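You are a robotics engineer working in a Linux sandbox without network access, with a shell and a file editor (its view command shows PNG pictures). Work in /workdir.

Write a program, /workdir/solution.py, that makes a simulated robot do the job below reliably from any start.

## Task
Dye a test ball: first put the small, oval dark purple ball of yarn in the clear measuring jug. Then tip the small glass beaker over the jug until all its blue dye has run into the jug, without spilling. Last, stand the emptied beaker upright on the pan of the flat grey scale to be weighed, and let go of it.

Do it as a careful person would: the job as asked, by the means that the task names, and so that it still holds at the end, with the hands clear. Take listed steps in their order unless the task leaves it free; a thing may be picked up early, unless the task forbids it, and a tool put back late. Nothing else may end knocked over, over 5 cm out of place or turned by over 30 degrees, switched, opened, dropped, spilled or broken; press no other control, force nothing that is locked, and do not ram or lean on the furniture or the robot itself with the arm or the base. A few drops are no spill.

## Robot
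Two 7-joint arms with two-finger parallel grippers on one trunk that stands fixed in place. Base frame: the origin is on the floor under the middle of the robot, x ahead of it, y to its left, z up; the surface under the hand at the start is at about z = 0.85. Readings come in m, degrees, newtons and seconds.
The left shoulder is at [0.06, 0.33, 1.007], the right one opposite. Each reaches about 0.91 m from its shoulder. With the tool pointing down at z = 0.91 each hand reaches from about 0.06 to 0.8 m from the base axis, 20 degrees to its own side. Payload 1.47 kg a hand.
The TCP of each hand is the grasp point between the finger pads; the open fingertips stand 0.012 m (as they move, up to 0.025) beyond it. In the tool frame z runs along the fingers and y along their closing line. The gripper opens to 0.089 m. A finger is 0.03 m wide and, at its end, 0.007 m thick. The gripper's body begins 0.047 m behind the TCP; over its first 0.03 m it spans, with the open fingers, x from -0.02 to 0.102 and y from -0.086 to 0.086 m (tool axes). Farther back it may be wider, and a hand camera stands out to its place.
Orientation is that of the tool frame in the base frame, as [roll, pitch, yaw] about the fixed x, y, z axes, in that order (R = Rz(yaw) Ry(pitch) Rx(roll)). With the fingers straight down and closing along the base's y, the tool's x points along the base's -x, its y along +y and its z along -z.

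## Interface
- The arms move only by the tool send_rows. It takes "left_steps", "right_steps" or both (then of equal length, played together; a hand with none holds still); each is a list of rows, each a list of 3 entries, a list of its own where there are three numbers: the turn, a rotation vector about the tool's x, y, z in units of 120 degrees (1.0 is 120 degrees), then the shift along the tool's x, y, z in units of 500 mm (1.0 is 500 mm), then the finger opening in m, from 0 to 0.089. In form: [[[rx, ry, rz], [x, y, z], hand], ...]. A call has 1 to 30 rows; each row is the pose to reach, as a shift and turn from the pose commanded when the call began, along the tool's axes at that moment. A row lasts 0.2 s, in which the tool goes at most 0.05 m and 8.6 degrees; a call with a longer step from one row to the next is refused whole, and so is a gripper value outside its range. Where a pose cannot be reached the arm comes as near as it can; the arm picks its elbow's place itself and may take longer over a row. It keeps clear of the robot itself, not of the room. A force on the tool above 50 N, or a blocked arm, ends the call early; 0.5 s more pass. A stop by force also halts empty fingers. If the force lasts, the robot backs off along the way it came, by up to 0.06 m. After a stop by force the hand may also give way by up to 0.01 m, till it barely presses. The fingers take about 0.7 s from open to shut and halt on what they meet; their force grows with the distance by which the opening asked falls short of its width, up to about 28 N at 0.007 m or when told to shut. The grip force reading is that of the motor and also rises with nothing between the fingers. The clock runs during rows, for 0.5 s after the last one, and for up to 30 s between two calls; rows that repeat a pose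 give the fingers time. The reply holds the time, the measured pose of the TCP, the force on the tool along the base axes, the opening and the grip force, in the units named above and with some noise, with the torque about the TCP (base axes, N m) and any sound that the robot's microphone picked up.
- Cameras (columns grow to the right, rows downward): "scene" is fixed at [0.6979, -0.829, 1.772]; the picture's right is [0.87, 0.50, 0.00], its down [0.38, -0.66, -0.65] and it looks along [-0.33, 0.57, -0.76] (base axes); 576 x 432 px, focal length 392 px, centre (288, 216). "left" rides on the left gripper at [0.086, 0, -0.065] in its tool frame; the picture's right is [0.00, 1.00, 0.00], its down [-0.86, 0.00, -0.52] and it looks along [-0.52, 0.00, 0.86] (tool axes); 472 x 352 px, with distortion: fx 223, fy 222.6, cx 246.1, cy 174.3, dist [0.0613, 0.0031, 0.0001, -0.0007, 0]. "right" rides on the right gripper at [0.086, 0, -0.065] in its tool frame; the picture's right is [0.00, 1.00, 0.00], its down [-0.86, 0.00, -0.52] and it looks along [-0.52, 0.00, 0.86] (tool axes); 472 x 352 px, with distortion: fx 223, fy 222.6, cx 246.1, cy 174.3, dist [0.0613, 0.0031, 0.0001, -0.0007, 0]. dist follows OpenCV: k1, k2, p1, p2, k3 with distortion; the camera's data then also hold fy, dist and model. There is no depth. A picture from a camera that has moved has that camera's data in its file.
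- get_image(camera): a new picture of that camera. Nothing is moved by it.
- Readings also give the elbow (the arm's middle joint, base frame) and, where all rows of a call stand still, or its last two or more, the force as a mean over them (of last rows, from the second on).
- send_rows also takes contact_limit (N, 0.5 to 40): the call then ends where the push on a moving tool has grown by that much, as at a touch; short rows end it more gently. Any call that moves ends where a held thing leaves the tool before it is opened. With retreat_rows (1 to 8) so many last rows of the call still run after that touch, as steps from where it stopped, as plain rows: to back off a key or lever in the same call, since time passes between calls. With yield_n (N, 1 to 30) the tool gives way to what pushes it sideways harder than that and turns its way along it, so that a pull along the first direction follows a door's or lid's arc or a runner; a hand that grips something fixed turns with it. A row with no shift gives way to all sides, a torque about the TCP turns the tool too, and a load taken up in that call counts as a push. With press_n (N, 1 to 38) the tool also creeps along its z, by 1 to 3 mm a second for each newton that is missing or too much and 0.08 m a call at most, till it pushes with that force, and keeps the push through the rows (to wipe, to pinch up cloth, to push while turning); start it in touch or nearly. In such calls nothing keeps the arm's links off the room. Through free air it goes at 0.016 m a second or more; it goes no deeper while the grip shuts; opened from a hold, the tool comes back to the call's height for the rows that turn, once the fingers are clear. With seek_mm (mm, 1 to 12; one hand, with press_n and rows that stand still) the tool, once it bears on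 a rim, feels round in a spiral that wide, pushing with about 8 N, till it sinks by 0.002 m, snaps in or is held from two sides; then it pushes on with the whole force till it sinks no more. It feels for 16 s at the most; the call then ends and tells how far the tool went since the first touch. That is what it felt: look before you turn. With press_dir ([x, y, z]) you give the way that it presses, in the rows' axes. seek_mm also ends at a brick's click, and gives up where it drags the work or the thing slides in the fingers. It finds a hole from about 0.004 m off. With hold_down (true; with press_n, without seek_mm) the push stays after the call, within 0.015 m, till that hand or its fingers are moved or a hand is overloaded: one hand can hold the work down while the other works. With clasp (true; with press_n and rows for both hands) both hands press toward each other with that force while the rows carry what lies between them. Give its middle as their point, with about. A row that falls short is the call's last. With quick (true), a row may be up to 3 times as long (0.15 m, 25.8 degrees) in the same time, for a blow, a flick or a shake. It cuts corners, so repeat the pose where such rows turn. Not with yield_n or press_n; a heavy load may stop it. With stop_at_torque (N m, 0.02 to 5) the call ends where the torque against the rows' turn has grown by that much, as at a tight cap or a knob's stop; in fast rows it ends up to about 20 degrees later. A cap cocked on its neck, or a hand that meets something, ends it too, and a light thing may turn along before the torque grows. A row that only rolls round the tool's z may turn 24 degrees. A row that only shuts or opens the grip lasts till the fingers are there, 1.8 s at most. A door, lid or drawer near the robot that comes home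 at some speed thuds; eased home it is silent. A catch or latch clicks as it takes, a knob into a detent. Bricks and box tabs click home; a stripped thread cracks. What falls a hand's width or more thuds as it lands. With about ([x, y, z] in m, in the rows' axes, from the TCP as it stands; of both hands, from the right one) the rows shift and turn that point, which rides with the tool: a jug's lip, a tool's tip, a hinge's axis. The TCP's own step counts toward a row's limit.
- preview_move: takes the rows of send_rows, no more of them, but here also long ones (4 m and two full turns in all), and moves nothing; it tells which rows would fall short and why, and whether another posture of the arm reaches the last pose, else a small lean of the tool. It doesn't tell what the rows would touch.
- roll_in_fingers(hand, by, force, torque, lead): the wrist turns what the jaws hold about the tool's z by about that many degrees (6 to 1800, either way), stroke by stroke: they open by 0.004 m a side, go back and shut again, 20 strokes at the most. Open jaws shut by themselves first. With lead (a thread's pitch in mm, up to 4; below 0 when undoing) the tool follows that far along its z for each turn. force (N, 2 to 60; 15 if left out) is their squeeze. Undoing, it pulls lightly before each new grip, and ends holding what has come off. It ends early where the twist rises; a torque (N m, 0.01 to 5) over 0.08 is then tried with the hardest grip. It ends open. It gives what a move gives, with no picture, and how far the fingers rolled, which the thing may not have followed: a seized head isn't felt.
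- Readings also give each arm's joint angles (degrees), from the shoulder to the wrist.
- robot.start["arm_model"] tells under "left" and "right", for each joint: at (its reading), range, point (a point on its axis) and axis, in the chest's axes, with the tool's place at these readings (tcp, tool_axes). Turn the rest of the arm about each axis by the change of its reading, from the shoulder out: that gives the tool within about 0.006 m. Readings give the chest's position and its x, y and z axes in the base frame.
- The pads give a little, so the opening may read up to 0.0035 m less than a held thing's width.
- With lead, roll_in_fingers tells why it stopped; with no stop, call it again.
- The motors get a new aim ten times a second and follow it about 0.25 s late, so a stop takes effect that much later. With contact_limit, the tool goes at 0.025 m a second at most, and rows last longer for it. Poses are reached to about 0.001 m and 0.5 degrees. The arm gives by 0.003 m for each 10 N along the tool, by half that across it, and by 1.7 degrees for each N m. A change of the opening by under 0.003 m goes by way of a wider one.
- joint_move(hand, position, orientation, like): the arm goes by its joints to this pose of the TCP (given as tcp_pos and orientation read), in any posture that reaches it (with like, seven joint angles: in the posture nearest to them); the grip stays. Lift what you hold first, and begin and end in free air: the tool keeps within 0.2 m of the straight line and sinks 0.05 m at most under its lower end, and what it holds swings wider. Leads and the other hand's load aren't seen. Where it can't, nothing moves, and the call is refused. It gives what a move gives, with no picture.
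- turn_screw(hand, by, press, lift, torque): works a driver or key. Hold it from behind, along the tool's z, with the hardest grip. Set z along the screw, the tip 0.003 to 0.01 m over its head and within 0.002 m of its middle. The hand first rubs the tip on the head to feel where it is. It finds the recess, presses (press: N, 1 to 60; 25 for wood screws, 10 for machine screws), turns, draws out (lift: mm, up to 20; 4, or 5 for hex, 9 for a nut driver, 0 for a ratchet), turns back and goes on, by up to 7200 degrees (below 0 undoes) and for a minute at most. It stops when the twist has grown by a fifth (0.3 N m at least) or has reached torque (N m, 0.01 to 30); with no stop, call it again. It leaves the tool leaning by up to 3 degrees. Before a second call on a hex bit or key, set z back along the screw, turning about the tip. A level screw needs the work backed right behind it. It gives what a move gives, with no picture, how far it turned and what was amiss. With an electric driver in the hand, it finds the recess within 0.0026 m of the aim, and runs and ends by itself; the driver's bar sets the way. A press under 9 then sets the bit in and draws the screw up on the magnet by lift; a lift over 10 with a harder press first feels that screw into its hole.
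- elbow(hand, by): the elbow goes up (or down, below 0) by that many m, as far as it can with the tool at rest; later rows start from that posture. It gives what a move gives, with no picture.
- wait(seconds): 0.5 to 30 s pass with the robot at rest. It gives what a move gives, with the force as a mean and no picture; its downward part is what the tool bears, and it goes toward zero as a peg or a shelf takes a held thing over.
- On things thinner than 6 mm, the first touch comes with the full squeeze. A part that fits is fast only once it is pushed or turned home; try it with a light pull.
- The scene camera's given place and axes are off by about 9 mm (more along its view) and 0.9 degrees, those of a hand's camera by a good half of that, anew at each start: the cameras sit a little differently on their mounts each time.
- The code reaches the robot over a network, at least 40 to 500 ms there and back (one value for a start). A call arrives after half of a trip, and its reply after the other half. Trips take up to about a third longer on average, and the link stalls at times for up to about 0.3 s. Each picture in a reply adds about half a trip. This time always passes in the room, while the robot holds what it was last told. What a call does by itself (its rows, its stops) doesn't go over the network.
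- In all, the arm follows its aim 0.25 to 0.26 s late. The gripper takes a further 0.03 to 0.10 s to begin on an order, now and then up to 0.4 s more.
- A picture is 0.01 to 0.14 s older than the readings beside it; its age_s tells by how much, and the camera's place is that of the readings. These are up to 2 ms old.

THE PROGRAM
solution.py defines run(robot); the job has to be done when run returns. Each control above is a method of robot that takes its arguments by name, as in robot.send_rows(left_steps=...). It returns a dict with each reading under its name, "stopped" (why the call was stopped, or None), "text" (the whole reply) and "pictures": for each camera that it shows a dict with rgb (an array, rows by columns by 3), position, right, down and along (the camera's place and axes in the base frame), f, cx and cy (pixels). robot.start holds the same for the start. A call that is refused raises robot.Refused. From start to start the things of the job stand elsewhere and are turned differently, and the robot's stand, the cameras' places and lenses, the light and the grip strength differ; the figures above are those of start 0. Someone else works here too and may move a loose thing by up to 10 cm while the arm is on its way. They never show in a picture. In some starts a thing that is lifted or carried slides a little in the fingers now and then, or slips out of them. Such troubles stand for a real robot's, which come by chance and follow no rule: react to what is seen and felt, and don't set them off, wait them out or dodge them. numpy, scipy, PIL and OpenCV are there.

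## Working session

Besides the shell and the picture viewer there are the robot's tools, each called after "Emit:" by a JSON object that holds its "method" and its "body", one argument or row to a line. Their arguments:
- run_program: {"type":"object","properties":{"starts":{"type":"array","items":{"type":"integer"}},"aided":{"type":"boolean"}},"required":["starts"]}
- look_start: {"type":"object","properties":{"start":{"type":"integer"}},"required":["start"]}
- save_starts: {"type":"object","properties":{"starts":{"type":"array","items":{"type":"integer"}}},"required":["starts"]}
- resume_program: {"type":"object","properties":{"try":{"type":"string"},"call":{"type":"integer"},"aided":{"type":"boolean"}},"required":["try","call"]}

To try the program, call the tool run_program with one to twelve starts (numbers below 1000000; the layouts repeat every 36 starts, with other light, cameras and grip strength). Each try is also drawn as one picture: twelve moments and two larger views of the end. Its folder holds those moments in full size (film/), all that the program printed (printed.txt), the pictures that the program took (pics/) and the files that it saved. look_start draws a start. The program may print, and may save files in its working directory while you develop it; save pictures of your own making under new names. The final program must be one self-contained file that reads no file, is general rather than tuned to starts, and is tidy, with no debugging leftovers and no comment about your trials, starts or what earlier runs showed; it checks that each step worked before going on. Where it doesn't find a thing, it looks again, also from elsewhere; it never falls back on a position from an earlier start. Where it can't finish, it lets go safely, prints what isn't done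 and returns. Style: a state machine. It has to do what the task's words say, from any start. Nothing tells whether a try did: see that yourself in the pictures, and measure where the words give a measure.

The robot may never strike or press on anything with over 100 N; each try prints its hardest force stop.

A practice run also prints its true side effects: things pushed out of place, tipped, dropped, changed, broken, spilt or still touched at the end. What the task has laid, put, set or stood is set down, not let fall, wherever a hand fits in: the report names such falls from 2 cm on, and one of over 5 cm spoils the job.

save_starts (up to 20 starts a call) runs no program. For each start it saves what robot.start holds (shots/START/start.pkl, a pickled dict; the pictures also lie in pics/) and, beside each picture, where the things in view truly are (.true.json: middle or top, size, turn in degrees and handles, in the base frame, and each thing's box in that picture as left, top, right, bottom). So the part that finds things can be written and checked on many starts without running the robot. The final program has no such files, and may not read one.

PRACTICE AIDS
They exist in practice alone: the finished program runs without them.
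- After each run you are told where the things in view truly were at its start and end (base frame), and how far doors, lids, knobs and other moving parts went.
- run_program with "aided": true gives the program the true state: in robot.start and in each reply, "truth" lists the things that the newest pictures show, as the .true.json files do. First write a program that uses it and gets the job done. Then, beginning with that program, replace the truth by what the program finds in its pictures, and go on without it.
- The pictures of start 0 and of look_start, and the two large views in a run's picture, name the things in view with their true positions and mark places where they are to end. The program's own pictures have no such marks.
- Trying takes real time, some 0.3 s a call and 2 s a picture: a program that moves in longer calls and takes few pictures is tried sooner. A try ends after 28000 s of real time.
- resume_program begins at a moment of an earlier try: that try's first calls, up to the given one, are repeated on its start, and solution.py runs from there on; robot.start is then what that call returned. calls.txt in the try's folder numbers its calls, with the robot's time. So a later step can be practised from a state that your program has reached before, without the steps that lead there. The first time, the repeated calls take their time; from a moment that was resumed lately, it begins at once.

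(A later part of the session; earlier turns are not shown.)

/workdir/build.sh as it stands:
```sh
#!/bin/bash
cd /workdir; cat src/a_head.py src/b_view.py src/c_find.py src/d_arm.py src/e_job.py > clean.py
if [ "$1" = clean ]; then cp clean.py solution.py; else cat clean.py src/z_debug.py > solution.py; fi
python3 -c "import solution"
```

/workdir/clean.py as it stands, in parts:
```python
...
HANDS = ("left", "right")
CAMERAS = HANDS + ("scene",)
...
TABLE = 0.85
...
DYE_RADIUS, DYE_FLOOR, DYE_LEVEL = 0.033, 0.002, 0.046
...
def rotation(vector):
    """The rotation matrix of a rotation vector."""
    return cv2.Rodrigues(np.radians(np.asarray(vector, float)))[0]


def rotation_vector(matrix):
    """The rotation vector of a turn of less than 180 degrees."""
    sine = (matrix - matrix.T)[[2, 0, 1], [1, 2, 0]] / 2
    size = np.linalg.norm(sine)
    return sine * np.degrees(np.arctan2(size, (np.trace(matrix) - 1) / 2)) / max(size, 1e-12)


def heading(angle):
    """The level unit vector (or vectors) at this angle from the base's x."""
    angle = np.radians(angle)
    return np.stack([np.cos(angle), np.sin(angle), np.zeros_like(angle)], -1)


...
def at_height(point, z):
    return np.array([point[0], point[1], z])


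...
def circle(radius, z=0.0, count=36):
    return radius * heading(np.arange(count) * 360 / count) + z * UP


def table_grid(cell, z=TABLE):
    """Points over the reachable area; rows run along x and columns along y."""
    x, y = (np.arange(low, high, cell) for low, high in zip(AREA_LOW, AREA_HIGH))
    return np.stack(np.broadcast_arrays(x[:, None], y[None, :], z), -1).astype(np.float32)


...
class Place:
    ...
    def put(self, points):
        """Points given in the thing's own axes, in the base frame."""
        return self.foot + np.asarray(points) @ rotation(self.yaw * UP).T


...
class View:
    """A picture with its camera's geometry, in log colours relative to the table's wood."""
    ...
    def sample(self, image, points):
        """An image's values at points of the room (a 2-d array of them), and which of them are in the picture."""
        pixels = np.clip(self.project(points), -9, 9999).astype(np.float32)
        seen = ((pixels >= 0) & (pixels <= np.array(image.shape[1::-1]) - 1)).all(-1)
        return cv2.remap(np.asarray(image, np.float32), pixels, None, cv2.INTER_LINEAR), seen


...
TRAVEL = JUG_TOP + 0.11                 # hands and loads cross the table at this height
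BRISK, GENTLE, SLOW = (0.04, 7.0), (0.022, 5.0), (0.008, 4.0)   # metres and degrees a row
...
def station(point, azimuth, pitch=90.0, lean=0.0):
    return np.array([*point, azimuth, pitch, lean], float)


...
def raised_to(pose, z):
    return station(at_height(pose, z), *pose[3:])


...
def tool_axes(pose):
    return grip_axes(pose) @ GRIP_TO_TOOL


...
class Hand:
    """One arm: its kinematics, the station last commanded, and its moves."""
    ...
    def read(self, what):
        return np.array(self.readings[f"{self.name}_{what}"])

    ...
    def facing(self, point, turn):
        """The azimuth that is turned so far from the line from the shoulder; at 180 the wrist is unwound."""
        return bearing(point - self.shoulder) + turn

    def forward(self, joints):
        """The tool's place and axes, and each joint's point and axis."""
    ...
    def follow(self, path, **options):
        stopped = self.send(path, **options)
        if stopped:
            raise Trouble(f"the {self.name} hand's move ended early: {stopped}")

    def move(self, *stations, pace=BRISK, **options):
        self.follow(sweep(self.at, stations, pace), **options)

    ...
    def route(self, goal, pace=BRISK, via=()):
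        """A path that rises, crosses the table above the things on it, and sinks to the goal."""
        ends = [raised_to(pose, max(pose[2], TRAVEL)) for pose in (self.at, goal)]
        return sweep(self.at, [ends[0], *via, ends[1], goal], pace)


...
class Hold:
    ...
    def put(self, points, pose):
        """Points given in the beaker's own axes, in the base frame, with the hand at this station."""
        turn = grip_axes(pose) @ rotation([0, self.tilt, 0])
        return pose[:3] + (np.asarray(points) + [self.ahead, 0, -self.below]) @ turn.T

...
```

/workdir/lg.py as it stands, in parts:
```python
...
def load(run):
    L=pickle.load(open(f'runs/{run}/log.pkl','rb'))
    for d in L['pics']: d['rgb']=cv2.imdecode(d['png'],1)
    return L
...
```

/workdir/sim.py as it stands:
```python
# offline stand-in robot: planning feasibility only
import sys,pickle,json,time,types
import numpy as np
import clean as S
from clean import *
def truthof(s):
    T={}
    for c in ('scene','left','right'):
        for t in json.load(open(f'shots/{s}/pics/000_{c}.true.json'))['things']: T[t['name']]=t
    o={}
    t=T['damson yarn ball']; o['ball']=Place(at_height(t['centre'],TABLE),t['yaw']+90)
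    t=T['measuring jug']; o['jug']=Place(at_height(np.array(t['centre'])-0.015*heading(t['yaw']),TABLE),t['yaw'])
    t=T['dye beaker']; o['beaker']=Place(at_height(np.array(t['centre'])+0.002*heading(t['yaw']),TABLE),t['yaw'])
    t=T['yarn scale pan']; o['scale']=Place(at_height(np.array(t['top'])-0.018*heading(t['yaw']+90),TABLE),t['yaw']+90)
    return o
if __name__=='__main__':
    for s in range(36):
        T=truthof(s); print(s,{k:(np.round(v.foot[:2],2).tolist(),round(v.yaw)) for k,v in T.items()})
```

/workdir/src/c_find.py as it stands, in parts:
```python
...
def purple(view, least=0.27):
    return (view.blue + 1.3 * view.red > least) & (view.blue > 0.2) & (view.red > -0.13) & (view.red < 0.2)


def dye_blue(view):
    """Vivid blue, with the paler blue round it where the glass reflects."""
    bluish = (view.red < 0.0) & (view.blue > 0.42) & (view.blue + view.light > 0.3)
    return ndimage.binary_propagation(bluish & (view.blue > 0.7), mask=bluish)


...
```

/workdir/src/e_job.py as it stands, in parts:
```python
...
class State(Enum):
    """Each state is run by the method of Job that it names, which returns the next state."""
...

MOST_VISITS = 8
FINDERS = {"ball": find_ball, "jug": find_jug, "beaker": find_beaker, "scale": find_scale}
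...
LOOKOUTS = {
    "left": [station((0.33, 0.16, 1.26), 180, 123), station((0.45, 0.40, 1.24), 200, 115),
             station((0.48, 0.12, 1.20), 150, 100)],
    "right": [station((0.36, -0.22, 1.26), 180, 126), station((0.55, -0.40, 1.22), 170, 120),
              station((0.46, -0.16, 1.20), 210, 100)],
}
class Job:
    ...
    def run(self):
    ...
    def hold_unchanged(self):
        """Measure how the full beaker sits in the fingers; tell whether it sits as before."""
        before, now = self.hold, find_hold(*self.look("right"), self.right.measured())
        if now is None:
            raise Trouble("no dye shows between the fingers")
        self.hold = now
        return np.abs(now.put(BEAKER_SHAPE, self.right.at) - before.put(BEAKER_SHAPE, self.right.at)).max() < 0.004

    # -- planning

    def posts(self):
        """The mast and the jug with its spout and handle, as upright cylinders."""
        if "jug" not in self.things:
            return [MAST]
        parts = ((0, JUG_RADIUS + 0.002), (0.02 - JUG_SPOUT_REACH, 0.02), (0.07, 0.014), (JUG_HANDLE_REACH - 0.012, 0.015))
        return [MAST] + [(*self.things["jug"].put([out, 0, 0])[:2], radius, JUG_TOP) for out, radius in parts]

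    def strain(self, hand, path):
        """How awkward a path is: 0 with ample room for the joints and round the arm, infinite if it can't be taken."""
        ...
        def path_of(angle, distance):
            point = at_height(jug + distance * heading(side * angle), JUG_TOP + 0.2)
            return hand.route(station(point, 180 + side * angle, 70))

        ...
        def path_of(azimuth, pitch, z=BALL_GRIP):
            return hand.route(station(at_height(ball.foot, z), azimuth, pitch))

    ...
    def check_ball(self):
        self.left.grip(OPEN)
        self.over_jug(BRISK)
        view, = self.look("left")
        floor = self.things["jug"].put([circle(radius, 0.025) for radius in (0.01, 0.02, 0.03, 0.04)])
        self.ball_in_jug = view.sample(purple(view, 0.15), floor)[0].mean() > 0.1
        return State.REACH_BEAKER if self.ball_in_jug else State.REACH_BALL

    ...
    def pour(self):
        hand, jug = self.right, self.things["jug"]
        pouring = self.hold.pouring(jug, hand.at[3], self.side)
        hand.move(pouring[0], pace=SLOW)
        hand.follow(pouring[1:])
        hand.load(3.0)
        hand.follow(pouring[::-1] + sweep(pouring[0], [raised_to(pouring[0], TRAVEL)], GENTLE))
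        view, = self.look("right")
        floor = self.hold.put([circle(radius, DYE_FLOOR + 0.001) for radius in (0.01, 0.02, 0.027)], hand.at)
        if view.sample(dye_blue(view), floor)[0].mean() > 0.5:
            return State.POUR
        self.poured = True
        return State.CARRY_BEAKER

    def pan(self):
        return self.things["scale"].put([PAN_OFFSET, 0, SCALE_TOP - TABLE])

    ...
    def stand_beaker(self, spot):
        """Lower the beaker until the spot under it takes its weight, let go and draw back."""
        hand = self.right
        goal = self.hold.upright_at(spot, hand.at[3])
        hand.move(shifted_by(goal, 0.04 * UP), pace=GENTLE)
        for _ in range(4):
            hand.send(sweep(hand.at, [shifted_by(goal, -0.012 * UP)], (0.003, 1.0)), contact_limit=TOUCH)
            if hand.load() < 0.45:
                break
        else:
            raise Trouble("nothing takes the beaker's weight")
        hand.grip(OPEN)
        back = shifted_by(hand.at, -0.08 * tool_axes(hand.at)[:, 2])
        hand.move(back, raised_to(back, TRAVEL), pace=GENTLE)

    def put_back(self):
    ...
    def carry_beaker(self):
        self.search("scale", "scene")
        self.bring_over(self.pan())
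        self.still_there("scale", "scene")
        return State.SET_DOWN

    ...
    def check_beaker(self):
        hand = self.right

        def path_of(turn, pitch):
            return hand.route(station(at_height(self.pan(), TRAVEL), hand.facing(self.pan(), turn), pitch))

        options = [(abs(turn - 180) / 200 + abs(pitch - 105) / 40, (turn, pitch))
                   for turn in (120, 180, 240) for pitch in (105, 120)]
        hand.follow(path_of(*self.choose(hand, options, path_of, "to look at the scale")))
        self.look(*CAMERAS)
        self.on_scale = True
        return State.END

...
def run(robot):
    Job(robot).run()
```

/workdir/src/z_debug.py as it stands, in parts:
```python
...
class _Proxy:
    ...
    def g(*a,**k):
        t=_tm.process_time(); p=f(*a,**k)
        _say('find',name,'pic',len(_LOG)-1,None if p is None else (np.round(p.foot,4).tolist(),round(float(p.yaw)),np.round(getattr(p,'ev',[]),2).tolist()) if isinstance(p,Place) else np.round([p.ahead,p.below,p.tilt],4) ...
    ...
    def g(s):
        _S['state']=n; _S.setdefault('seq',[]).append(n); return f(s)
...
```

View /workdir/v/o.png

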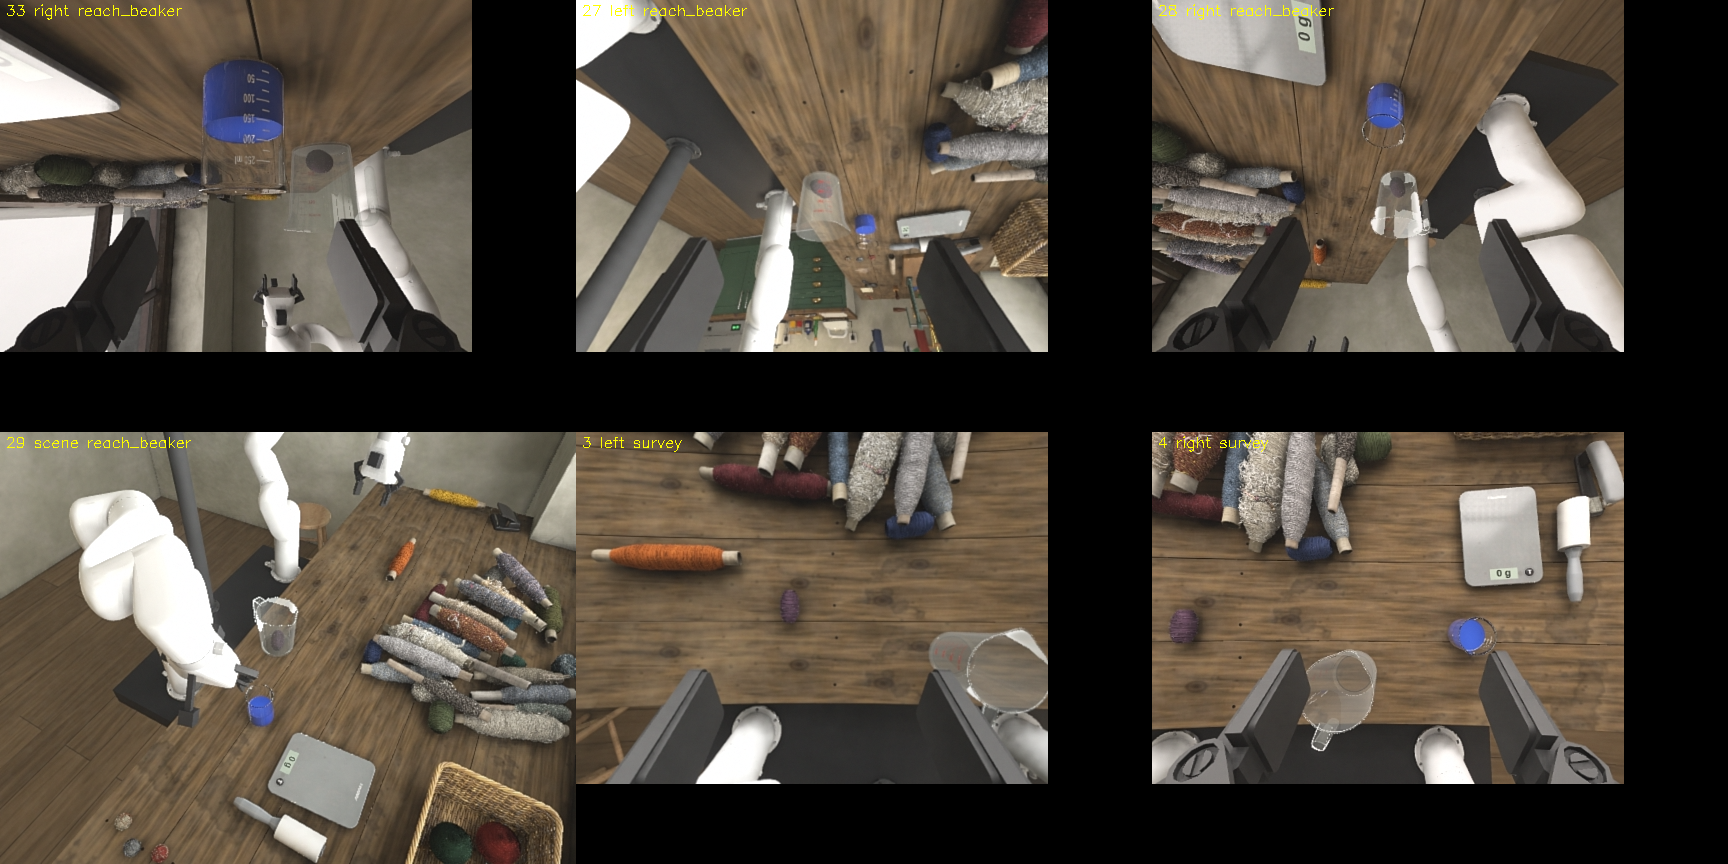

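```bash
cd /workdir; python3 - <<'E'
s=open('src/e_job.py').read()
s=s.replace("station((0.33, 0.16, 1.26), 180, 123)","station((0.35, 0.14, 1.26), 180, 110)").replace("station((0.36, -0.22, 1.26), 180, 126)","station((0.37, -0.20, 1.26), 180, 112)")
open('src/e_job.py','w').write(s)
s=open('sim.py').read()
s=s[:s.index("if __name__")]
s+='''
class Refused(Exception): pass
class Fake:
    Refused=Refused
    def __init__(f,s,T):
        f.start=pickle.load(open(f'shots/{s}/start.pkl','rb')); f.r={k:v for k,v in f.start.items() if k!='pictures'}; f.T=T
        f.h={n:Hand(f,n,f.r) for n in HANDS}; f.t=0; f.op={n:0.089 for n in HANDS}
        f.cmd={n:(f.h[n].at[:3].copy(),tool_axes(f.h[n].at)) for n in HANDS}
    def preview_move(f,**k): return {'text':'ok'}
    def wait(f,seconds): f.t+=seconds; f.r['right_mean force']=f.r['left_mean force']=[0,0,0]; return dict(f.r)
    def send_rows(f,**k):
        for n in HANDS:
            if n+'_steps' not in k: continue
            h=f.h[n]; p0,R0=f.cmd[n]; q=np.array(f.r[n+'_joint angles'])
            for rv,sh,op in k[n+'_steps']:
                p=p0+R0@(np.array(sh)*.5); R=R0@rotation(np.array(rv)*120)
                assert np.linalg.norm(p-f.cmd[n][0])<0.05 and np.linalg.norm(rotation_vector(R@f.cmd[n][1].T))<8.6,'step'
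                f.cmd[n]=(p,R); f.t+=0.2
                for _ in range(4):
                    tcp,tool,points,axes=h.forward(q)
                    e=np.r_[p-tcp,.3*np.radians(rotation_vector(R@tool.T))]; J=np.vstack([np.cross(axes,tcp-points).T,.3*axes.T])
                    q=q+np.degrees(J.T@np.linalg.solve(J@J.T+1e-5*np.eye(6),e))
            f.t+=0.7
            f.r[n+'_joint angles']=q; f.r[n+'_tcp_pos']=p
            f.r[n+'_orientation']=np.degrees([np.arctan2(R[2,1],R[2,2]),-np.arcsin(R[2,0]),np.arctan2(R[1,0],R[0,0])])
            f.r[n+'_grip_width']=op if op>0.001 else (0.025 if n=='left' else 0.07)
        f.r['stopped']=None; return dict(f.r)
def simulate(s,T=None,verbose=False):
    T=T or truthof(s); f=Fake(s,T); out=[]
    class J(Job):
        def look(j,*a): return [None]*len(a)
        def search(j,name,*a,**k): j.things[name]=T[name]; return T[name]
        def still_there(j,name,*a,**k): j.things[name]=T[name]; return True
        def hold_unchanged(j): return True
        def recalibrate(j,*a): pass
        def ball_shows_in_jug(j): return True
        def dye_is_over(j): return True
        def beaker_is_empty(j): return True
        def dye_shows_in_jug(j): return True
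        def beaker_on_pan(j): return True
        def survey(j):
            views=[View(j.cameras[n],f.start['pictures'][n]) for n in CAMERAS]
            for hand in sorted(j.hands,key=lambda hand:-abs(hand.at[1])): hand.follow(hand.route(LOOKOUTS[hand.name][0]))
            j.things=dict(T); j.clutter=CL(s,views)
            return State.REACH_BALL
        def choose(j,hand,options,path_of,purpose):
            t=time.time(); o=Job.choose(j,hand,options,path_of,purpose)
            st=j.strain(hand,path_of(*o))
            if st>0.5 or verbose: out.append('%s %s s%.1f %.1fs'%(purpose[3:],np.round(np.array(o,float)).astype(int).tolist(),st,time.time()-t))
            return o
    import io,contextlib
    b=io.StringIO()
    with contextlib.redirect_stdout(b): J(f).run()
    txt=b.getvalue().strip().split('\\n')
    return txt[-1].startswith('Done'),'%3d t=%3.0f %s | %s'%(s,f.t,'; '.join(sorted(set(txt[:-1]))),'; '.join(out[:7]))
def CL(s,views):
    T=truthof(s); grid=table_grid(0.01); o=T['ball'].foot-[0.384,0.23,TABLE]; g=grid-o
    h=np.zeros(grid.shape[:2]); x,y=g[...,0],g[...,1]
    h[(x>0.53)&(y>-0.12)&(y<0.36)]=0.05; h[(x>0.6)&(y>-0.15)&(y<0.36)]=0.12; h[(x>0.77)&(y<-0.25)]=0.12
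    h[(x>0.44)&(x<0.8)&(y<-0.57)&(y>-0.7)]=0.055; h[(abs(x-0.485)<0.03)&(abs(y-0.475)<0.14)]=0.055
    h[(abs(x-0.59)<0.12)&(abs(y+0.45)<0.095)]=0.018
    return ndimage.distance_transform_edt(np.arange(0,0.3,0.01)>=h[...,None])*0.01
if __name__=='__main__':
    S.MOST_VISITS=2
    from multiprocessing import Pool
    ss=[int(a) for a in sys.argv[1:]] or range(36)
    with Pool(2) as p:
        for ok,t in p.imap(simulate,ss): print('ok  ' if ok else 'FAIL',t)
'''
open('sim.py','w').write(s)
s=open('src/e_job.py').read()
s=s.replace('''        view, = self.look("left")
        floor = self.things["jug"].put([circle(radius, 0.025) for radius in (0.01, 0.02, 0.03, 0.04)])
        self.ball_in_jug = view.sample(purple(view, 0.15), floor)[0].mean() > 0.1
''','''        self.ball_in_jug = self.ball_shows_in_jug()
''')
s=s.replace('''        view, = self.look("right")
        floor = self.hold.put([circle(radius, DYE_FLOOR + 0.001) for radius in (0.01, 0.02, 0.027)], hand.at)
        if view.sample(dye_blue(view), floor)[0].mean() > 0.5:
''','''        if not self.beaker_is_empty():
''')
s=s.replace('''    # -- planning
''','''    def ball_shows_in_jug(self):
        view, = self.look("left")
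        floor = self.things["jug"].put([circle(radius, 0.025) for radius in (0.01, 0.02, 0.03, 0.04)])
        return view.sample(purple(view, 0.15), floor)[0].mean() > 0.1

    def beaker_is_empty(self):
        view, = self.look("right")
        floor = self.hold.put([circle(radius, DYE_FLOOR + 0.001) for radius in (0.01, 0.02, 0.027)], self.right.at)
        return view.sample(dye_blue(view), floor)[0].mean() < 0.5

    # -- planning
''')
open('src/e_job.py','w').write(s)
E
./build.sh; time OMP_NUM_THREADS=1 python3 sim.py
```

```text
ok     0 t=103  | the jug [180, 90] s1.7 0.2s; the jug [180, 90] s1.7 0.1s; look at the scale [240, 105] s2.2 0.0s
ok     1 t=104  | the jug [180, 90] s1.7 0.1s; the jug [180, 90] s1.7 0.1s
ok     2 t=104  | the jug [180, 90] s1.7 0.1s; the jug [180, 90] s1.7 0.1s
ok     3 t=104  | the jug [180, 90] s1.7 0.1s; the jug [180, 90] s1.7 0.1s
ok     4 t=104  | the jug [180, 90] s1.7 0.1s; the jug [180, 90] s1.7 0.1s
FAIL   5 t=135 check_beaker: no clear way to look at the scale; reach_beaker: tried 2 times | the jug [180, 90] s1.7 0.1s; the jug [180, 90] s1.7 0.1s
ok     6 t=106  | the jug [180, 90] s1.7 0.1s; the jug [180, 90] s1.7 0.1s
ok     7 t=104  | the ball [180, 90] s0.6 0.1s; the jug [180, 90] s1.7 0.1s; the jug [180, 90] s1.7 0.1s
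ok     8 t=103  | the jug [180, 90] s1.7 0.2s; the jug [180, 90] s1.7 0.1s
ok     9 t=104  | the jug [180, 90] s1.7 0.1s; the jug [180, 90] s1.7 0.1s
ok    10 t=105  | the jug [180, 90] s1.7 0.1s; the jug [180, 90] s1.7 0.1s
ok    11 t=102  | the jug [180, 90] s1.7 0.1s; the jug [180, 90] s1.7 0.1s
FAIL  12 t=134 check_beaker: no clear way to look at the scale; reach_beaker: tried 2 times | the jug [180, 90] s1.7 0.1s; the jug [180, 90] s1.7 0.1s
ok    13 t=104  | the jug [180, 90] s1.7 0.2s; the jug [180, 90] s1.7 0.1s
ok    14 t=103  | the jug [180, 90] s1.7 0.1s; the jug [180, 90] s1.7 0.1s
ok    15 t=105  | the jug [180, 90] s1.7 0.1s; the jug [180, 90] s1.7 0.1s
FAIL  16 t=133 check_beaker: no clear way to look at the scale; reach_beaker: tried 2 times | the jug [180, 90] s1.7 0.2s; the jug [180, 90] s1.7 0.1s
ok    17 t=106  | the jug [180, 90] s1.7 0.2s; the jug [180, 90] s1.7 0.1s
FAIL  18 t=135 check_beaker: no clear way to look at the scale; reach_beaker: tried 2 times | the jug [180, 90] s1.7 0.1s; the jug [180, 90] s1.7 0.1s
ok    19 t=103  | the jug [180, 90] s1.7 0.1s; the jug [180, 90] s1.7 0.1s
ok    20 t=104  | the jug [180, 90] s1.7 0.2s; the jug [180, 90] s1.7 0.1s
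ok    21 t=104  | the jug [180, 90] s1.7 0.1s; the jug [180, 90] s1.7 0.1s
FAIL  22 t=135 check_beaker: no clear way to look at the scale; reach_beaker: tried 2 times | the jug [180, 90] s1.7 0.1s; the jug [180, 90] s1.7 0.1s
ok    23 t=106  | the jug [180, 90] s1.7 0.2s; the jug [180, 90] s1.7 0.1s
FAIL  24 t=133 check_beaker: no clear way to look at the scale; reach_beaker: tried 2 times | the jug [180, 90] s1.7 0.1s; the jug [180, 90] s1.7 0.1s
ok    25 t=103  | the jug [180, 90] s1.7 0.1s; the jug [180, 90] s1.7 0.1s
FAIL  26 t=134 check_beaker: no clear way to look at the scale; reach_beaker: tried 2 times | the jug [180, 90] s1.7 0.1s; the jug [180, 90] s1.7 0.1s
ok    27 t=102  | the jug [180, 90] s1.7 0.1s; the jug [180, 90] s1.7 0.1s
FAIL  28 t=134 check_beaker: no clear way to look at the scale; reach_beaker: tried 2 times | the jug [180, 90] s1.7 0.1s; the jug [180, 90] s1.7 0.1s
ok    29 t=104  | the jug [180, 90] s1.7 0.2s; the jug [180, 90] s1.7 0.1s
ok    30 t=109  | the jug [180, 90] s1.7 0.2s; the jug [180, 90] s1.7 0.1s
FAIL  31 t=134 check_beaker: no clear way to look at the scale; reach_beaker: tried 2 times | the jug [180, 90] s1.7 0.1s; the jug [180, 90] s1.7 0.1s
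ok    32 t=104  | the jug [180, 90] s1.7 0.2s; the jug [180, 90] s1.7 0.1s
ok    33 t=104  | the jug [180, 90] s1.7 0.2s; the jug [180, 90] s1.7 0.1s
ok    34 t=109  | the jug [180, 90] s1.7 0.2s; the jug [180, 90] s1.7 0.1s
ok    35 t=112  | the jug [180, 90] s1.7 0.1s; the jug [180, 90] s1.7 0.1s
real	0m21.648s
user	0m41.667s
sys	0m0.371s
```

```bash
cd /workdir; python3 - <<'E'
s=open('src/e_job.py').read()
a=s.index("        def path_of(turn, pitch):\n            return hand.route(station(at_height(self.pan(), TRAVEL)")
b=s.index('        hand.follow(path_of(*self.choose(hand, options, path_of, "to look at the scale")))')
s=s[:a]+'''        def path_of(nearer, pitch):
            point = at_height(self.pan() - nearer * heading(hand.facing(self.pan(), 0)), TRAVEL)
            return hand.route(station(point - 0.03 * heading(hand.at[3]), hand.at[3], pitch))

        options = [(nearer * 3 + abs(pitch - 85) / 40, (nearer, pitch))
                   for nearer in (0.0, 0.04, 0.08, 0.12) for pitch in (70, 85)]
'''+s[b:]
s=s.replace("        hand.move(back, raised_to(back, TRAVEL), pace=GENTLE)\n","        hand.move(back, pace=GENTLE)\n        self.look('right')\n        hand.move(raised_to(back, TRAVEL), pace=GENTLE)\n")
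s=s.replace("        self.poured = True\n","        self.poured = True\n        self.look('left', 'scene')\n")
s=s.replace('''        self.still_there("scale", "scene")\n''','''        self.still_there("scale", "scene", "right")\n''')
s=s.replace("MOST_VISITS = 8","MOST_VISITS = 4")
open('src/e_job.py','w').write(s)
E
./build.sh; time OMP_NUM_THREADS=1 python3 sim.py | sed 's/the jug \[180, 90\] s1.7 0..s;\?//g' | grep -v "|  *$"
```

```text
ok     7 t=101  | the ball [180, 90] s0.6 0.1s;  
real	0m19.252s
user	0m37.334s
sys	0m0.309s
```

Emit:
{"method": "run_program", "body": {
  "starts": [0,1,2,3,4,5],
  "aided": true
}}

```text
start 0: the program ran to its end; ended at 72 s after 85 calls; force stops 0; side effects: none; picture: runs/010_start0/film.png
truly, at the start (base frame, m): damson yarn ball middle [0.384, 0.23, 0.869], turned -90.0 degrees; measuring jug middle [0.265, -0.119, 0.922], turned 160.0 degrees; dye beaker middle [0.367, -0.368, 0.897], turned -24.0 degrees; yarn scale pan top [0.608, -0.449, 0.868], turned -86.0 degrees
truly, at the end (base frame, m): damson yarn ball middle [0.3, -0.113, 0.874], turned 27.0 degrees; measuring jug middle [0.265, -0.119, 0.922], turned 160.0 degrees; dye beaker middle [0.367, -0.368, 0.897], turned -24.0 degrees; yarn scale pan top [0.608, -0.449, 0.868], turned -86.0 degrees; yarn scale tare button middle [0.508, -0.511, 0.869], slid to -0.0 (shut 0.0, open 0.002); lint roller middle [0.552, -0.599, 0.876], turned 0.0 degrees; yarn scale middle [0.59, -0.45, 0.859], turned -86.0 degrees; lint roller drum middle [0.608, -0.599, 0.876], turned to -0.0 degrees (shut 0.0, open 360.0); wad of wool waste middle [0.36, -0.765, 0.857], turned -90.0 degrees; wad of wool waste middle [0.245, -0.755, 0.857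], turned 10.0 degrees; wad of wool waste middle [0.3, -0.785, 0.857], turned -40.0 degrees; rust yarn cop middle [0.485, 0.475, 0.876], turned 83.0 degrees; maroon yarn cop middle [0.649, 0.277, 0.873], turned -6.0 degrees; stapler arm middle [0.711, -0.65, 0.891], turned to -0.0 degrees (shut 0.0, open 9.0); stapler middle [0.71, -0.65, 0.866], turned 10.0 degrees
truly, parts that move: yarn scale tare button slides from 0 (shut) to 2 (open) mm: -0 at the start, -0 to -0 on the way, -0 at the end; lint roller drum turns from 0 (shut) to 360 (open) degrees: -0 at the start, -0 to -0 on the way, -0 at the end; stapler arm turns from 0 (shut) to 9 (open) degrees: -0 at the start, -0 to -0 on the way, -0 at the end
reach_beaker: tried 4 times
Not done: the dye poured into the jug, the beaker standing on the scale

start 1: the program ran to its end; ended at 138 s after 98 calls; force stops 0; side effects: none; picture: runs/010_start1/film.png
truly, at the start (base frame, m): damson yarn ball middle [0.434, 0.33, 0.869], turned -90.0 degrees; measuring jug middle [0.398, 0.144, 0.922], turned -127.0 degrees; dye beaker middle [0.34, -0.038, 0.897], turned -41.0 degrees; yarn scale pan top [0.658, -0.349, 0.868], turned -86.0 degrees
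truly, at the end (base frame, m): damson yarn ball middle [0.393, 0.155, 0.882], turned 46.0 degrees; measuring jug middle [0.398, 0.144, 0.922], turned -127.0 degrees; dye beaker middle [0.663, -0.354, 0.915], turned 113.0 degrees; yarn scale pan top [0.658, -0.349, 0.868], turned -86.0 degrees; yarn scale middle [0.64, -0.35, 0.859], turned -86.0 degrees; yarn scale tare button middle [0.558, -0.411, 0.869], slid to -0.0 (shut 0.0, open 0.002); lint roller drum middle [0.658, -0.499, 0.876], turned to -0.0 degrees (shut 0.0, open 360.0); lint roller middle [0.602, -0.499, 0.876], turned 0.0 degrees; stapler arm middle [0.761, -0.55, 0.891], turned to -0.0 degrees (shut 0.0, open 9.0); rust yarn cop middle [0.535, 0.575, 0.876], turned 83.0 degrees; bottle yarn ball middle [0.937, -0.363, 0.895], turned 30.0 degrees; stapler middle [0.76, -0.55, 0.866], turned 10.0 degrees; heather yarn ball middle [0.937, -0.457, 0.895], turned 70.0 degrees; moss yarn ball middle [0.844, -0.056, 0.879], turned -172.0 degrees; ball basket middle [0.98, -0.41, 0.915], turned -90.0 degrees; charcoal marl yarn cop middle [0.806, -0.01, 0.925], turned 80.0 degrees
truly, parts that move: yarn scale tare button slides from 0 (shut) to 2 (open) mm: -0 at the start, -0 to -0 on the way, -0 at the end; lint roller drum turns from 0 (shut) to 360 (open) degrees: -0 at the start, -0 to -0 on the way, -0 at the end; stapler arm turns from 0 (shut) to 9 (open) degrees: -0 at the start, -0 to -0 on the way, -0 at the end
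Done: the ball in the jug, the dye poured into the jug, the beaker standing on the scale

start 2: the program ran to its end; ended at 161 s after 96 calls; force stops 0; side effects: none; picture: runs/010_start2/film.png
truly, at the start (base frame, m): damson yarn ball middle [0.384, 0.28, 0.869], turned -90.0 degrees; measuring jug middle [0.348, 0.114, 0.922], turned -11.0 degrees; dye beaker middle [0.246, -0.047, 0.897], turned -156.0 degrees; yarn scale pan top [0.608, -0.399, 0.868], turned -86.0 degrees
truly, at the end (base frame, m): damson yarn ball middle [0.322, 0.112, 0.882], turned -10.0 degrees; measuring jug middle [0.348, 0.114, 0.922], turned -11.0 degrees; dye beaker middle [0.614, -0.4, 0.915], turned 97.0 degrees; yarn scale pan top [0.608, -0.399, 0.868], turned -86.0 degrees; yarn scale middle [0.59, -0.4, 0.859], turned -86.0 degrees; yarn scale tare button middle [0.508, -0.461, 0.869], slid to -0.0 (shut 0.0, open 0.002); lint roller drum middle [0.608, -0.549, 0.876], turned to -0.0 degrees (shut 0.0, open 360.0); lint roller middle [0.552, -0.549, 0.876], turned 0.0 degrees; stapler arm middle [0.711, -0.6, 0.891], turned to -0.0 degrees (shut 0.0, open 9.0); rust yarn cop middle [0.485, 0.525, 0.876], turned 83.0 degrees; stapler middle [0.71, -0.6, 0.866], turned 10.0 degrees; bottle yarn ball middle [0.887, -0.413, 0.895], turned 30.0 degrees; heather yarn ball middle [0.887, -0.507, 0.895], turned 70.0 degrees; ball basket middle [0.93, -0.46, 0.915], turned -90.0 degrees; maroon yarn cop middle [0.649, 0.327, 0.873], turned -6.0 degrees; moss yarn ball middle [0.794, -0.106, 0.879], turned -172.0 degrees
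truly, parts that move: yarn scale tare button slides from 0 (shut) to 2 (open) mm: -0 at the start, -0 to -0 on the way, -0 at the end; lint roller drum turns from 0 (shut) to 360 (open) degrees: -0 at the start, -0 to -0 on the way, -0 at the end; stapler arm turns from 0 (shut) to 9 (open) degrees: -0 at the start, -0 to -0 on the way, -0 at the end
Done: the ball in the jug, the dye poured into the jug, the beaker standing on the scale

start 3: the program ran to its end; ended at 130 s after 96 calls; force stops 0; side effects: none; picture: runs/010_start3/film.png
truly, at the start (base frame, m): damson yarn ball middle [0.433, 0.33, 0.869], turned -90.0 degrees; measuring jug middle [0.363, 0.189, 0.922], turned -5.0 degrees; dye beaker middle [0.358, -0.021, 0.897], turned -123.0 degrees; yarn scale pan top [0.658, -0.349, 0.868], turned -86.0 degrees
truly, at the end (base frame, m): damson yarn ball middle [0.337, 0.19, 0.882], turned 57.0 degrees; measuring jug middle [0.363, 0.189, 0.922], turned -5.0 degrees; dye beaker middle [0.655, -0.349, 0.915], turned 144.0 degrees; yarn scale middle [0.64, -0.35, 0.859], turned -86.0 degrees; yarn scale tare button middle [0.558, -0.411, 0.869], slid to -0.0 (shut 0.0, open 0.002); lint roller drum middle [0.658, -0.499, 0.876], turned to -0.0 degrees (shut 0.0, open 360.0); lint roller middle [0.602, -0.499, 0.876], turned 0.0 degrees; stapler arm middle [0.761, -0.55, 0.891], turned to -0.0 degrees (shut 0.0, open 9.0); rust yarn cop middle [0.535, 0.575, 0.876], turned 83.0 degrees; stapler middle [0.76, -0.55, 0.866], turned 10.0 degrees; bottle yarn ball middle [0.937, -0.363, 0.895], turned 30.0 degrees; heather yarn ball middle [0.937, -0.457, 0.895], turned 70.0 degrees; threaded madder yarn cop middle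 [0.7, -0.74, 1.018], turned -90.0 degrees; ball basket middle [0.98, -0.41, 0.915], turned -90.0 degrees; moss yarn ball middle [0.844, -0.056, 0.879], turned -172.0 degrees; charcoal marl yarn cop middle [0.806, -0.01, 0.925], turned 80.0 degrees
truly, parts that move: yarn scale tare button slides from 0 (shut) to 2 (open) mm: -0 at the start, -0 to -0 on the way, -0 at the end; lint roller drum turns from 0 (shut) to 360 (open) degrees: -0 at the start, -0 to -0 on the way, -0 at the end; stapler arm turns from 0 (shut) to 9 (open) degrees: -0 at the start, -0 to -0 on the way, -0 at the end
Done: the ball in the jug, the dye poured into the jug, the beaker standing on the scale

start 4: the program ran to its end; ended at 156 s after 104 calls; force stops 0; side effects: none; picture: runs/010_start4/film.png
truly, at the start (base frame, m): damson yarn ball middle [0.433, 0.23, 0.869], turned -90.0 degrees; measuring jug middle [0.298, 0.054, 0.922], turned 2.0 degrees; dye beaker middle [0.526, -0.21, 0.897], turned -129.0 degrees; yarn scale pan top [0.658, -0.449, 0.868], turned -86.0 degrees
truly, at the end (base frame, m): damson yarn ball middle [0.276, 0.065, 0.882], turned 40.0 degrees; measuring jug middle [0.298, 0.054, 0.922], turned 2.0 degrees; dye beaker middle [0.669, -0.446, 0.915], turned 139.0 degrees; yarn scale middle [0.64, -0.45, 0.859], turned -86.0 degrees; yarn scale tare button middle [0.558, -0.511, 0.869], slid to -0.0 (shut 0.0, open 0.002); lint roller drum middle [0.658, -0.599, 0.876], turned to -0.0 degrees (shut 0.0, open 360.0); lint roller middle [0.602, -0.599, 0.876], turned 0.0 degrees; stapler arm middle [0.761, -0.65, 0.891], turned to -0.0 degrees (shut 0.0, open 9.0); stapler middle [0.76, -0.65, 0.866], turned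 10.0 degrees; rust yarn cop middle [0.535, 0.475, 0.876], turned 83.0 degrees; bottle yarn ball middle [0.937, -0.463, 0.895], turned 30.0 degrees; heather yarn ball middle [0.937, -0.557, 0.895], turned 70.0 degrees; ball basket middle [0.98, -0.51, 0.915], turned -90.0 degrees; moss yarn ball middle [0.844, -0.156, 0.879], turned -172.0 degrees; charcoal marl yarn cop middle [0.806, -0.11, 0.925], turned 80.0 degrees; madder yarn ball middle [1.023, -0.416, 0.895], turned -90.0 degrees
truly, parts that move: yarn scale tare button slides from 0 (shut) to 2 (open) mm: -0 at the start, -0 to -0 on the way, -0 at the end; lint roller drum turns from 0 (shut) to 360 (open) degrees: -0 at the start, -0 to -0 on the way, -0 at the end; stapler arm turns from 0 (shut) to 9 (open) degrees: -0 at the start, -0 to -0 on the way, -0 at the end
Done: the ball in the jug, the dye poured into the jug, the beaker standing on the scale

start 5: the program ran to its end; ended at 69 s after 85 calls; force stops 0; side effects: none; picture: runs/010_start5/film.png
truly, at the start (base frame, m): damson yarn ball middle [0.483, 0.28, 0.869], turned -90.0 degrees; measuring jug middle [0.358, 0.147, 0.922], turned 101.0 degrees; dye beaker middle [0.42, -0.356, 0.897], turned 44.0 degrees; yarn scale pan top [0.708, -0.399, 0.868], turned -86.0 degrees
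truly, at the end (base frame, m): damson yarn ball middle [0.359, 0.13, 0.873], turned -121.0 degrees; measuring jug middle [0.358, 0.147, 0.922], turned 101.0 degrees; dye beaker middle [0.42, -0.356, 0.897], turned 44.0 degrees; yarn scale pan top [0.708, -0.399, 0.868], turned -86.0 degrees; yarn scale tare button middle [0.608, -0.461, 0.869], slid to -0.0 (shut 0.0, open 0.002); lint roller middle [0.652, -0.549, 0.876], turned 0.0 degrees; yarn scale middle [0.69, -0.4, 0.859], turned -86.0 degrees; wad of wool waste middle [0.345, -0.705, 0.857], turned 10.0 degrees; wad of wool waste middle [0.46, -0.715, 0.857], turned -90.0 degrees; wad of wool waste middle [0.4, -0.735, 0.857], turned -40.0 degrees; lint roller drum middle [0.708, -0.549, 0.876], turned to -0.0 degrees (shut 0.0, open 360.0); rust yarn cop middle [0.585, 0.525, 0.876], turned 83.0 degrees; empty paper tube middle [0.55, -0.84, 0.864], turned 90.0 degrees; stapler arm middle [0.811, -0.6, 0.891], turned to -0.0 degrees (shut 0.0, open 9.0)
truly, parts that move: yarn scale tare button slides from 0 (shut) to 2 (open) mm: -0 at the start, -0 to -0 on the way, -0 at the end; lint roller drum turns from 0 (shut) to 360 (open) degrees: -0 at the start, -0 to -0 on the way, -0 at the end; stapler arm turns from 0 (shut) to 9 (open) degrees: -0 at the start, -0 to -0 on the way, -0 at the end
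reach_beaker: tried 4 times
Not done: the dye poured into the jug, the beaker standing on the scale
```

```bash
cd /workdir; grep -vE "find jug" runs/010_start4/log.txt | sed -n '/grasp_beaker/,$p' | cut -c1-150 ; grep -E "find beaker" runs/010_start5/log.txt | head -4; grep -h "find hold" runs/010_start[123]/log.txt
```

```text
  82.1 grasp_beaker  right 4 [0.5442, -0.2453, 0.9534] [2, 25, -14, 94, 44, 96, 44] F [-0.4, 0.6, -0.2] w 0.0892 0.0
  82.1 grasp_beaker  find beaker pic 36 ([0.5269, -0.2083, 0.85], 141, []) 0.0s
  85.5 grasp_beaker  right 4 [0.5269, -0.2122, 0.921] [5, 23, -12, 102, 45, 89, 43] F [1.3, -0.2, -0.3] w 0.0892 0.0
  85.5 grasp_beaker  find beaker pic 37 ([0.5267, -0.2072, 0.85], 126, []) 0.0s
  87.7 grasp_beaker  right 2 [0.527, -0.2126, 0.9211] [5, 23, -12, 102, 45, 89, 42] F [-0.2, -0.6, -0.5] w 0.0702 28.4
  93.7 grasp_beaker  right 26 [0.528, -0.212, 1.1052] [2, 16, -12, 84, 45, 108, 59] F [0.1, 0.2, -2.0] w 0.0702 27.5
  93.7 carry_dye     find hold pic 40 [0.0077, 0.0728, 2.8785] 0.0s
  93.7 carry_dye     choose to pour [119.83, 0.0, 0.0] strain 0.00 0.1s
  99.8 carry_dye     right 16 [0.3109, 0.0019, 1.1051] [19, -18, 6, 126, 55, 84, 72] F [0.5, 0.6, -1.9] w 0.0702 28.1
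  99.8 carry_dye     find hold pic 43 [0.0051, 0.0799, 2.6083] 0.0s
  99.8 carry_dye     find hold pic 46 [0.0054, 0.0798, 2.6876] 0.0s
  99.8 carry_dye     choose to pour [119.83, 0.0, 0.0] strain 0.06 0.1s
 105.0 carry_dye     right 3 [0.3104, 0.0048, 1.1053] [19, -18, 6, 125, 55, 83, 73] F [0.7, 1.2, -2.7] w 0.0702 27.9
 105.0 carry_dye     find hold pic 49 [0.0054, 0.0805, 2.5909] 0.0s
 108.2 pour          right 4 [0.3107, 0.0054, 1.0943] [19, -18, 7, 127, 55, 82, 72] F [0.1, -0.8, -2.5] w 0.0702 28.4
 114.9 pour          right 29 [0.2884, 0.0447, 1.0581] [52, 32, 42, 80, -53, 132, 144] F [0.1, -0.4, -1.3] w 0.0702 27.4
 118.7 pour          wait [0.15, -0.1, 0.02] [0.02, 0.05, -1.05]
 125.6 pour          right 30 [0.31, 0.0058, 1.0942] [19, -18, 7, 126, 55, 82, 72] F [0.3, 0.5, -0.9] w 0.0702 26.5
 127.0 pour          right 3 [0.3101, 0.0059, 1.1055] [19, -18, 7, 125, 55, 83, 73] F [-0.3, -0.3, -1.5] w 0.0702 26.7
 127.0 carry_beaker  find scale pic 53 ([0.6407, -0.4473, 0.85], 4, []) 0.0s
 127.0 carry_beaker  choose to set the beaker down [29.05, 0.0] strain 0.01 0.1s
 136.3 carry_beaker  right 28 [0.6542, -0.4497, 1.1058] [-7, 2, -14, 109, 58, 47, 96] F [0.6, -0.2, -0.8] w 0.0702 27.2
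 136.3 carry_beaker  find scale pic 55 None 0.0s
 139.8 set_down      right 8 [0.6535, -0.4486, 0.9876] [-8, 9, -13, 117, 74, 41, 76] F [0.5, 0.4, -0.8] w 0.0702 26.7
 143.5 set_down      right 20 [0.6544, -0.4487, 0.9574] [-8, 12, -12, 117, 79, 40, 71] F [1.0, 0.6, 0.6] w 0.0702 26.9
 143.5 set_down      !! stopped in row 14 (right hand): the force on the tool changed by as much as was asked; the commanded pose now lies on the row'
 145.3 set_down      wait [-0.04, 0.02, -0.04] [-0.05, -0.12, 0.23]
 146.8 set_down      right 2 [0.6544, -0.4487, 0.9574] [-8, 12, -12, 117, 79, 40, 71] F [-0.6, 0.3, -0.6] w 0.0887 0.0
 148.8 set_down      right 6 [0.598, -0.4791, 1.0056] [-11, 1, -16, 124, 69, 45, 76] F [0.2, -0.4, -0.2] w 0.0887 0.0
 151.6 set_down      right 7 [0.5982, -0.4803, 1.1062] [-12, -5, -16, 116, 56, 51, 92] F [0.1, 0.2, -0.3] w 0.0887 0.2
 151.6 check_beaker  choose to look at the scale [0.0, 85.0] strain 0.00 0.0s
 154.7 check_beaker  right 9 [0.6321, -0.4603, 1.1045] [-6, 22, -12, 67, 8, 88, 134] F [0.6, -0.4, 0.5] w 0.0887 0.1
  13.4 survey        find beaker pic 5 ([0.4212, -0.3548, 0.85], 91, []) 0.0s
  52.7 reach_beaker  find beaker pic 29 ([0.4217, -0.3533, 0.85], 32, []) 0.0s
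  56.8 reach_beaker  find beaker pic 33 None 0.0s
  56.8 reach_beaker  find beaker pic 36 ([0.4216, -0.3537, 0.85], 32, []) 0.0s
  78.4 carry_dye     find hold pic 40 [0.0097, 0.0724, 3.5177] 0.0s
  82.5 carry_dye     find hold pic 43 [0.0082, 0.0717, 2.7938] 0.0s
  99.1 carry_dye     find hold pic 40 [0.0058, 0.0723, 3.2774] 0.0s
 105.0 carry_dye     find hold pic 43 [0.005, 0.0712, 2.9495] 0.0s
  78.7 carry_dye     find hold pic 40 [0.008, 0.0727, 2.5888] 0.0s
  82.9 carry_dye     find hold pic 43 [0.007, 0.0724, 2.199] 0.0s
```

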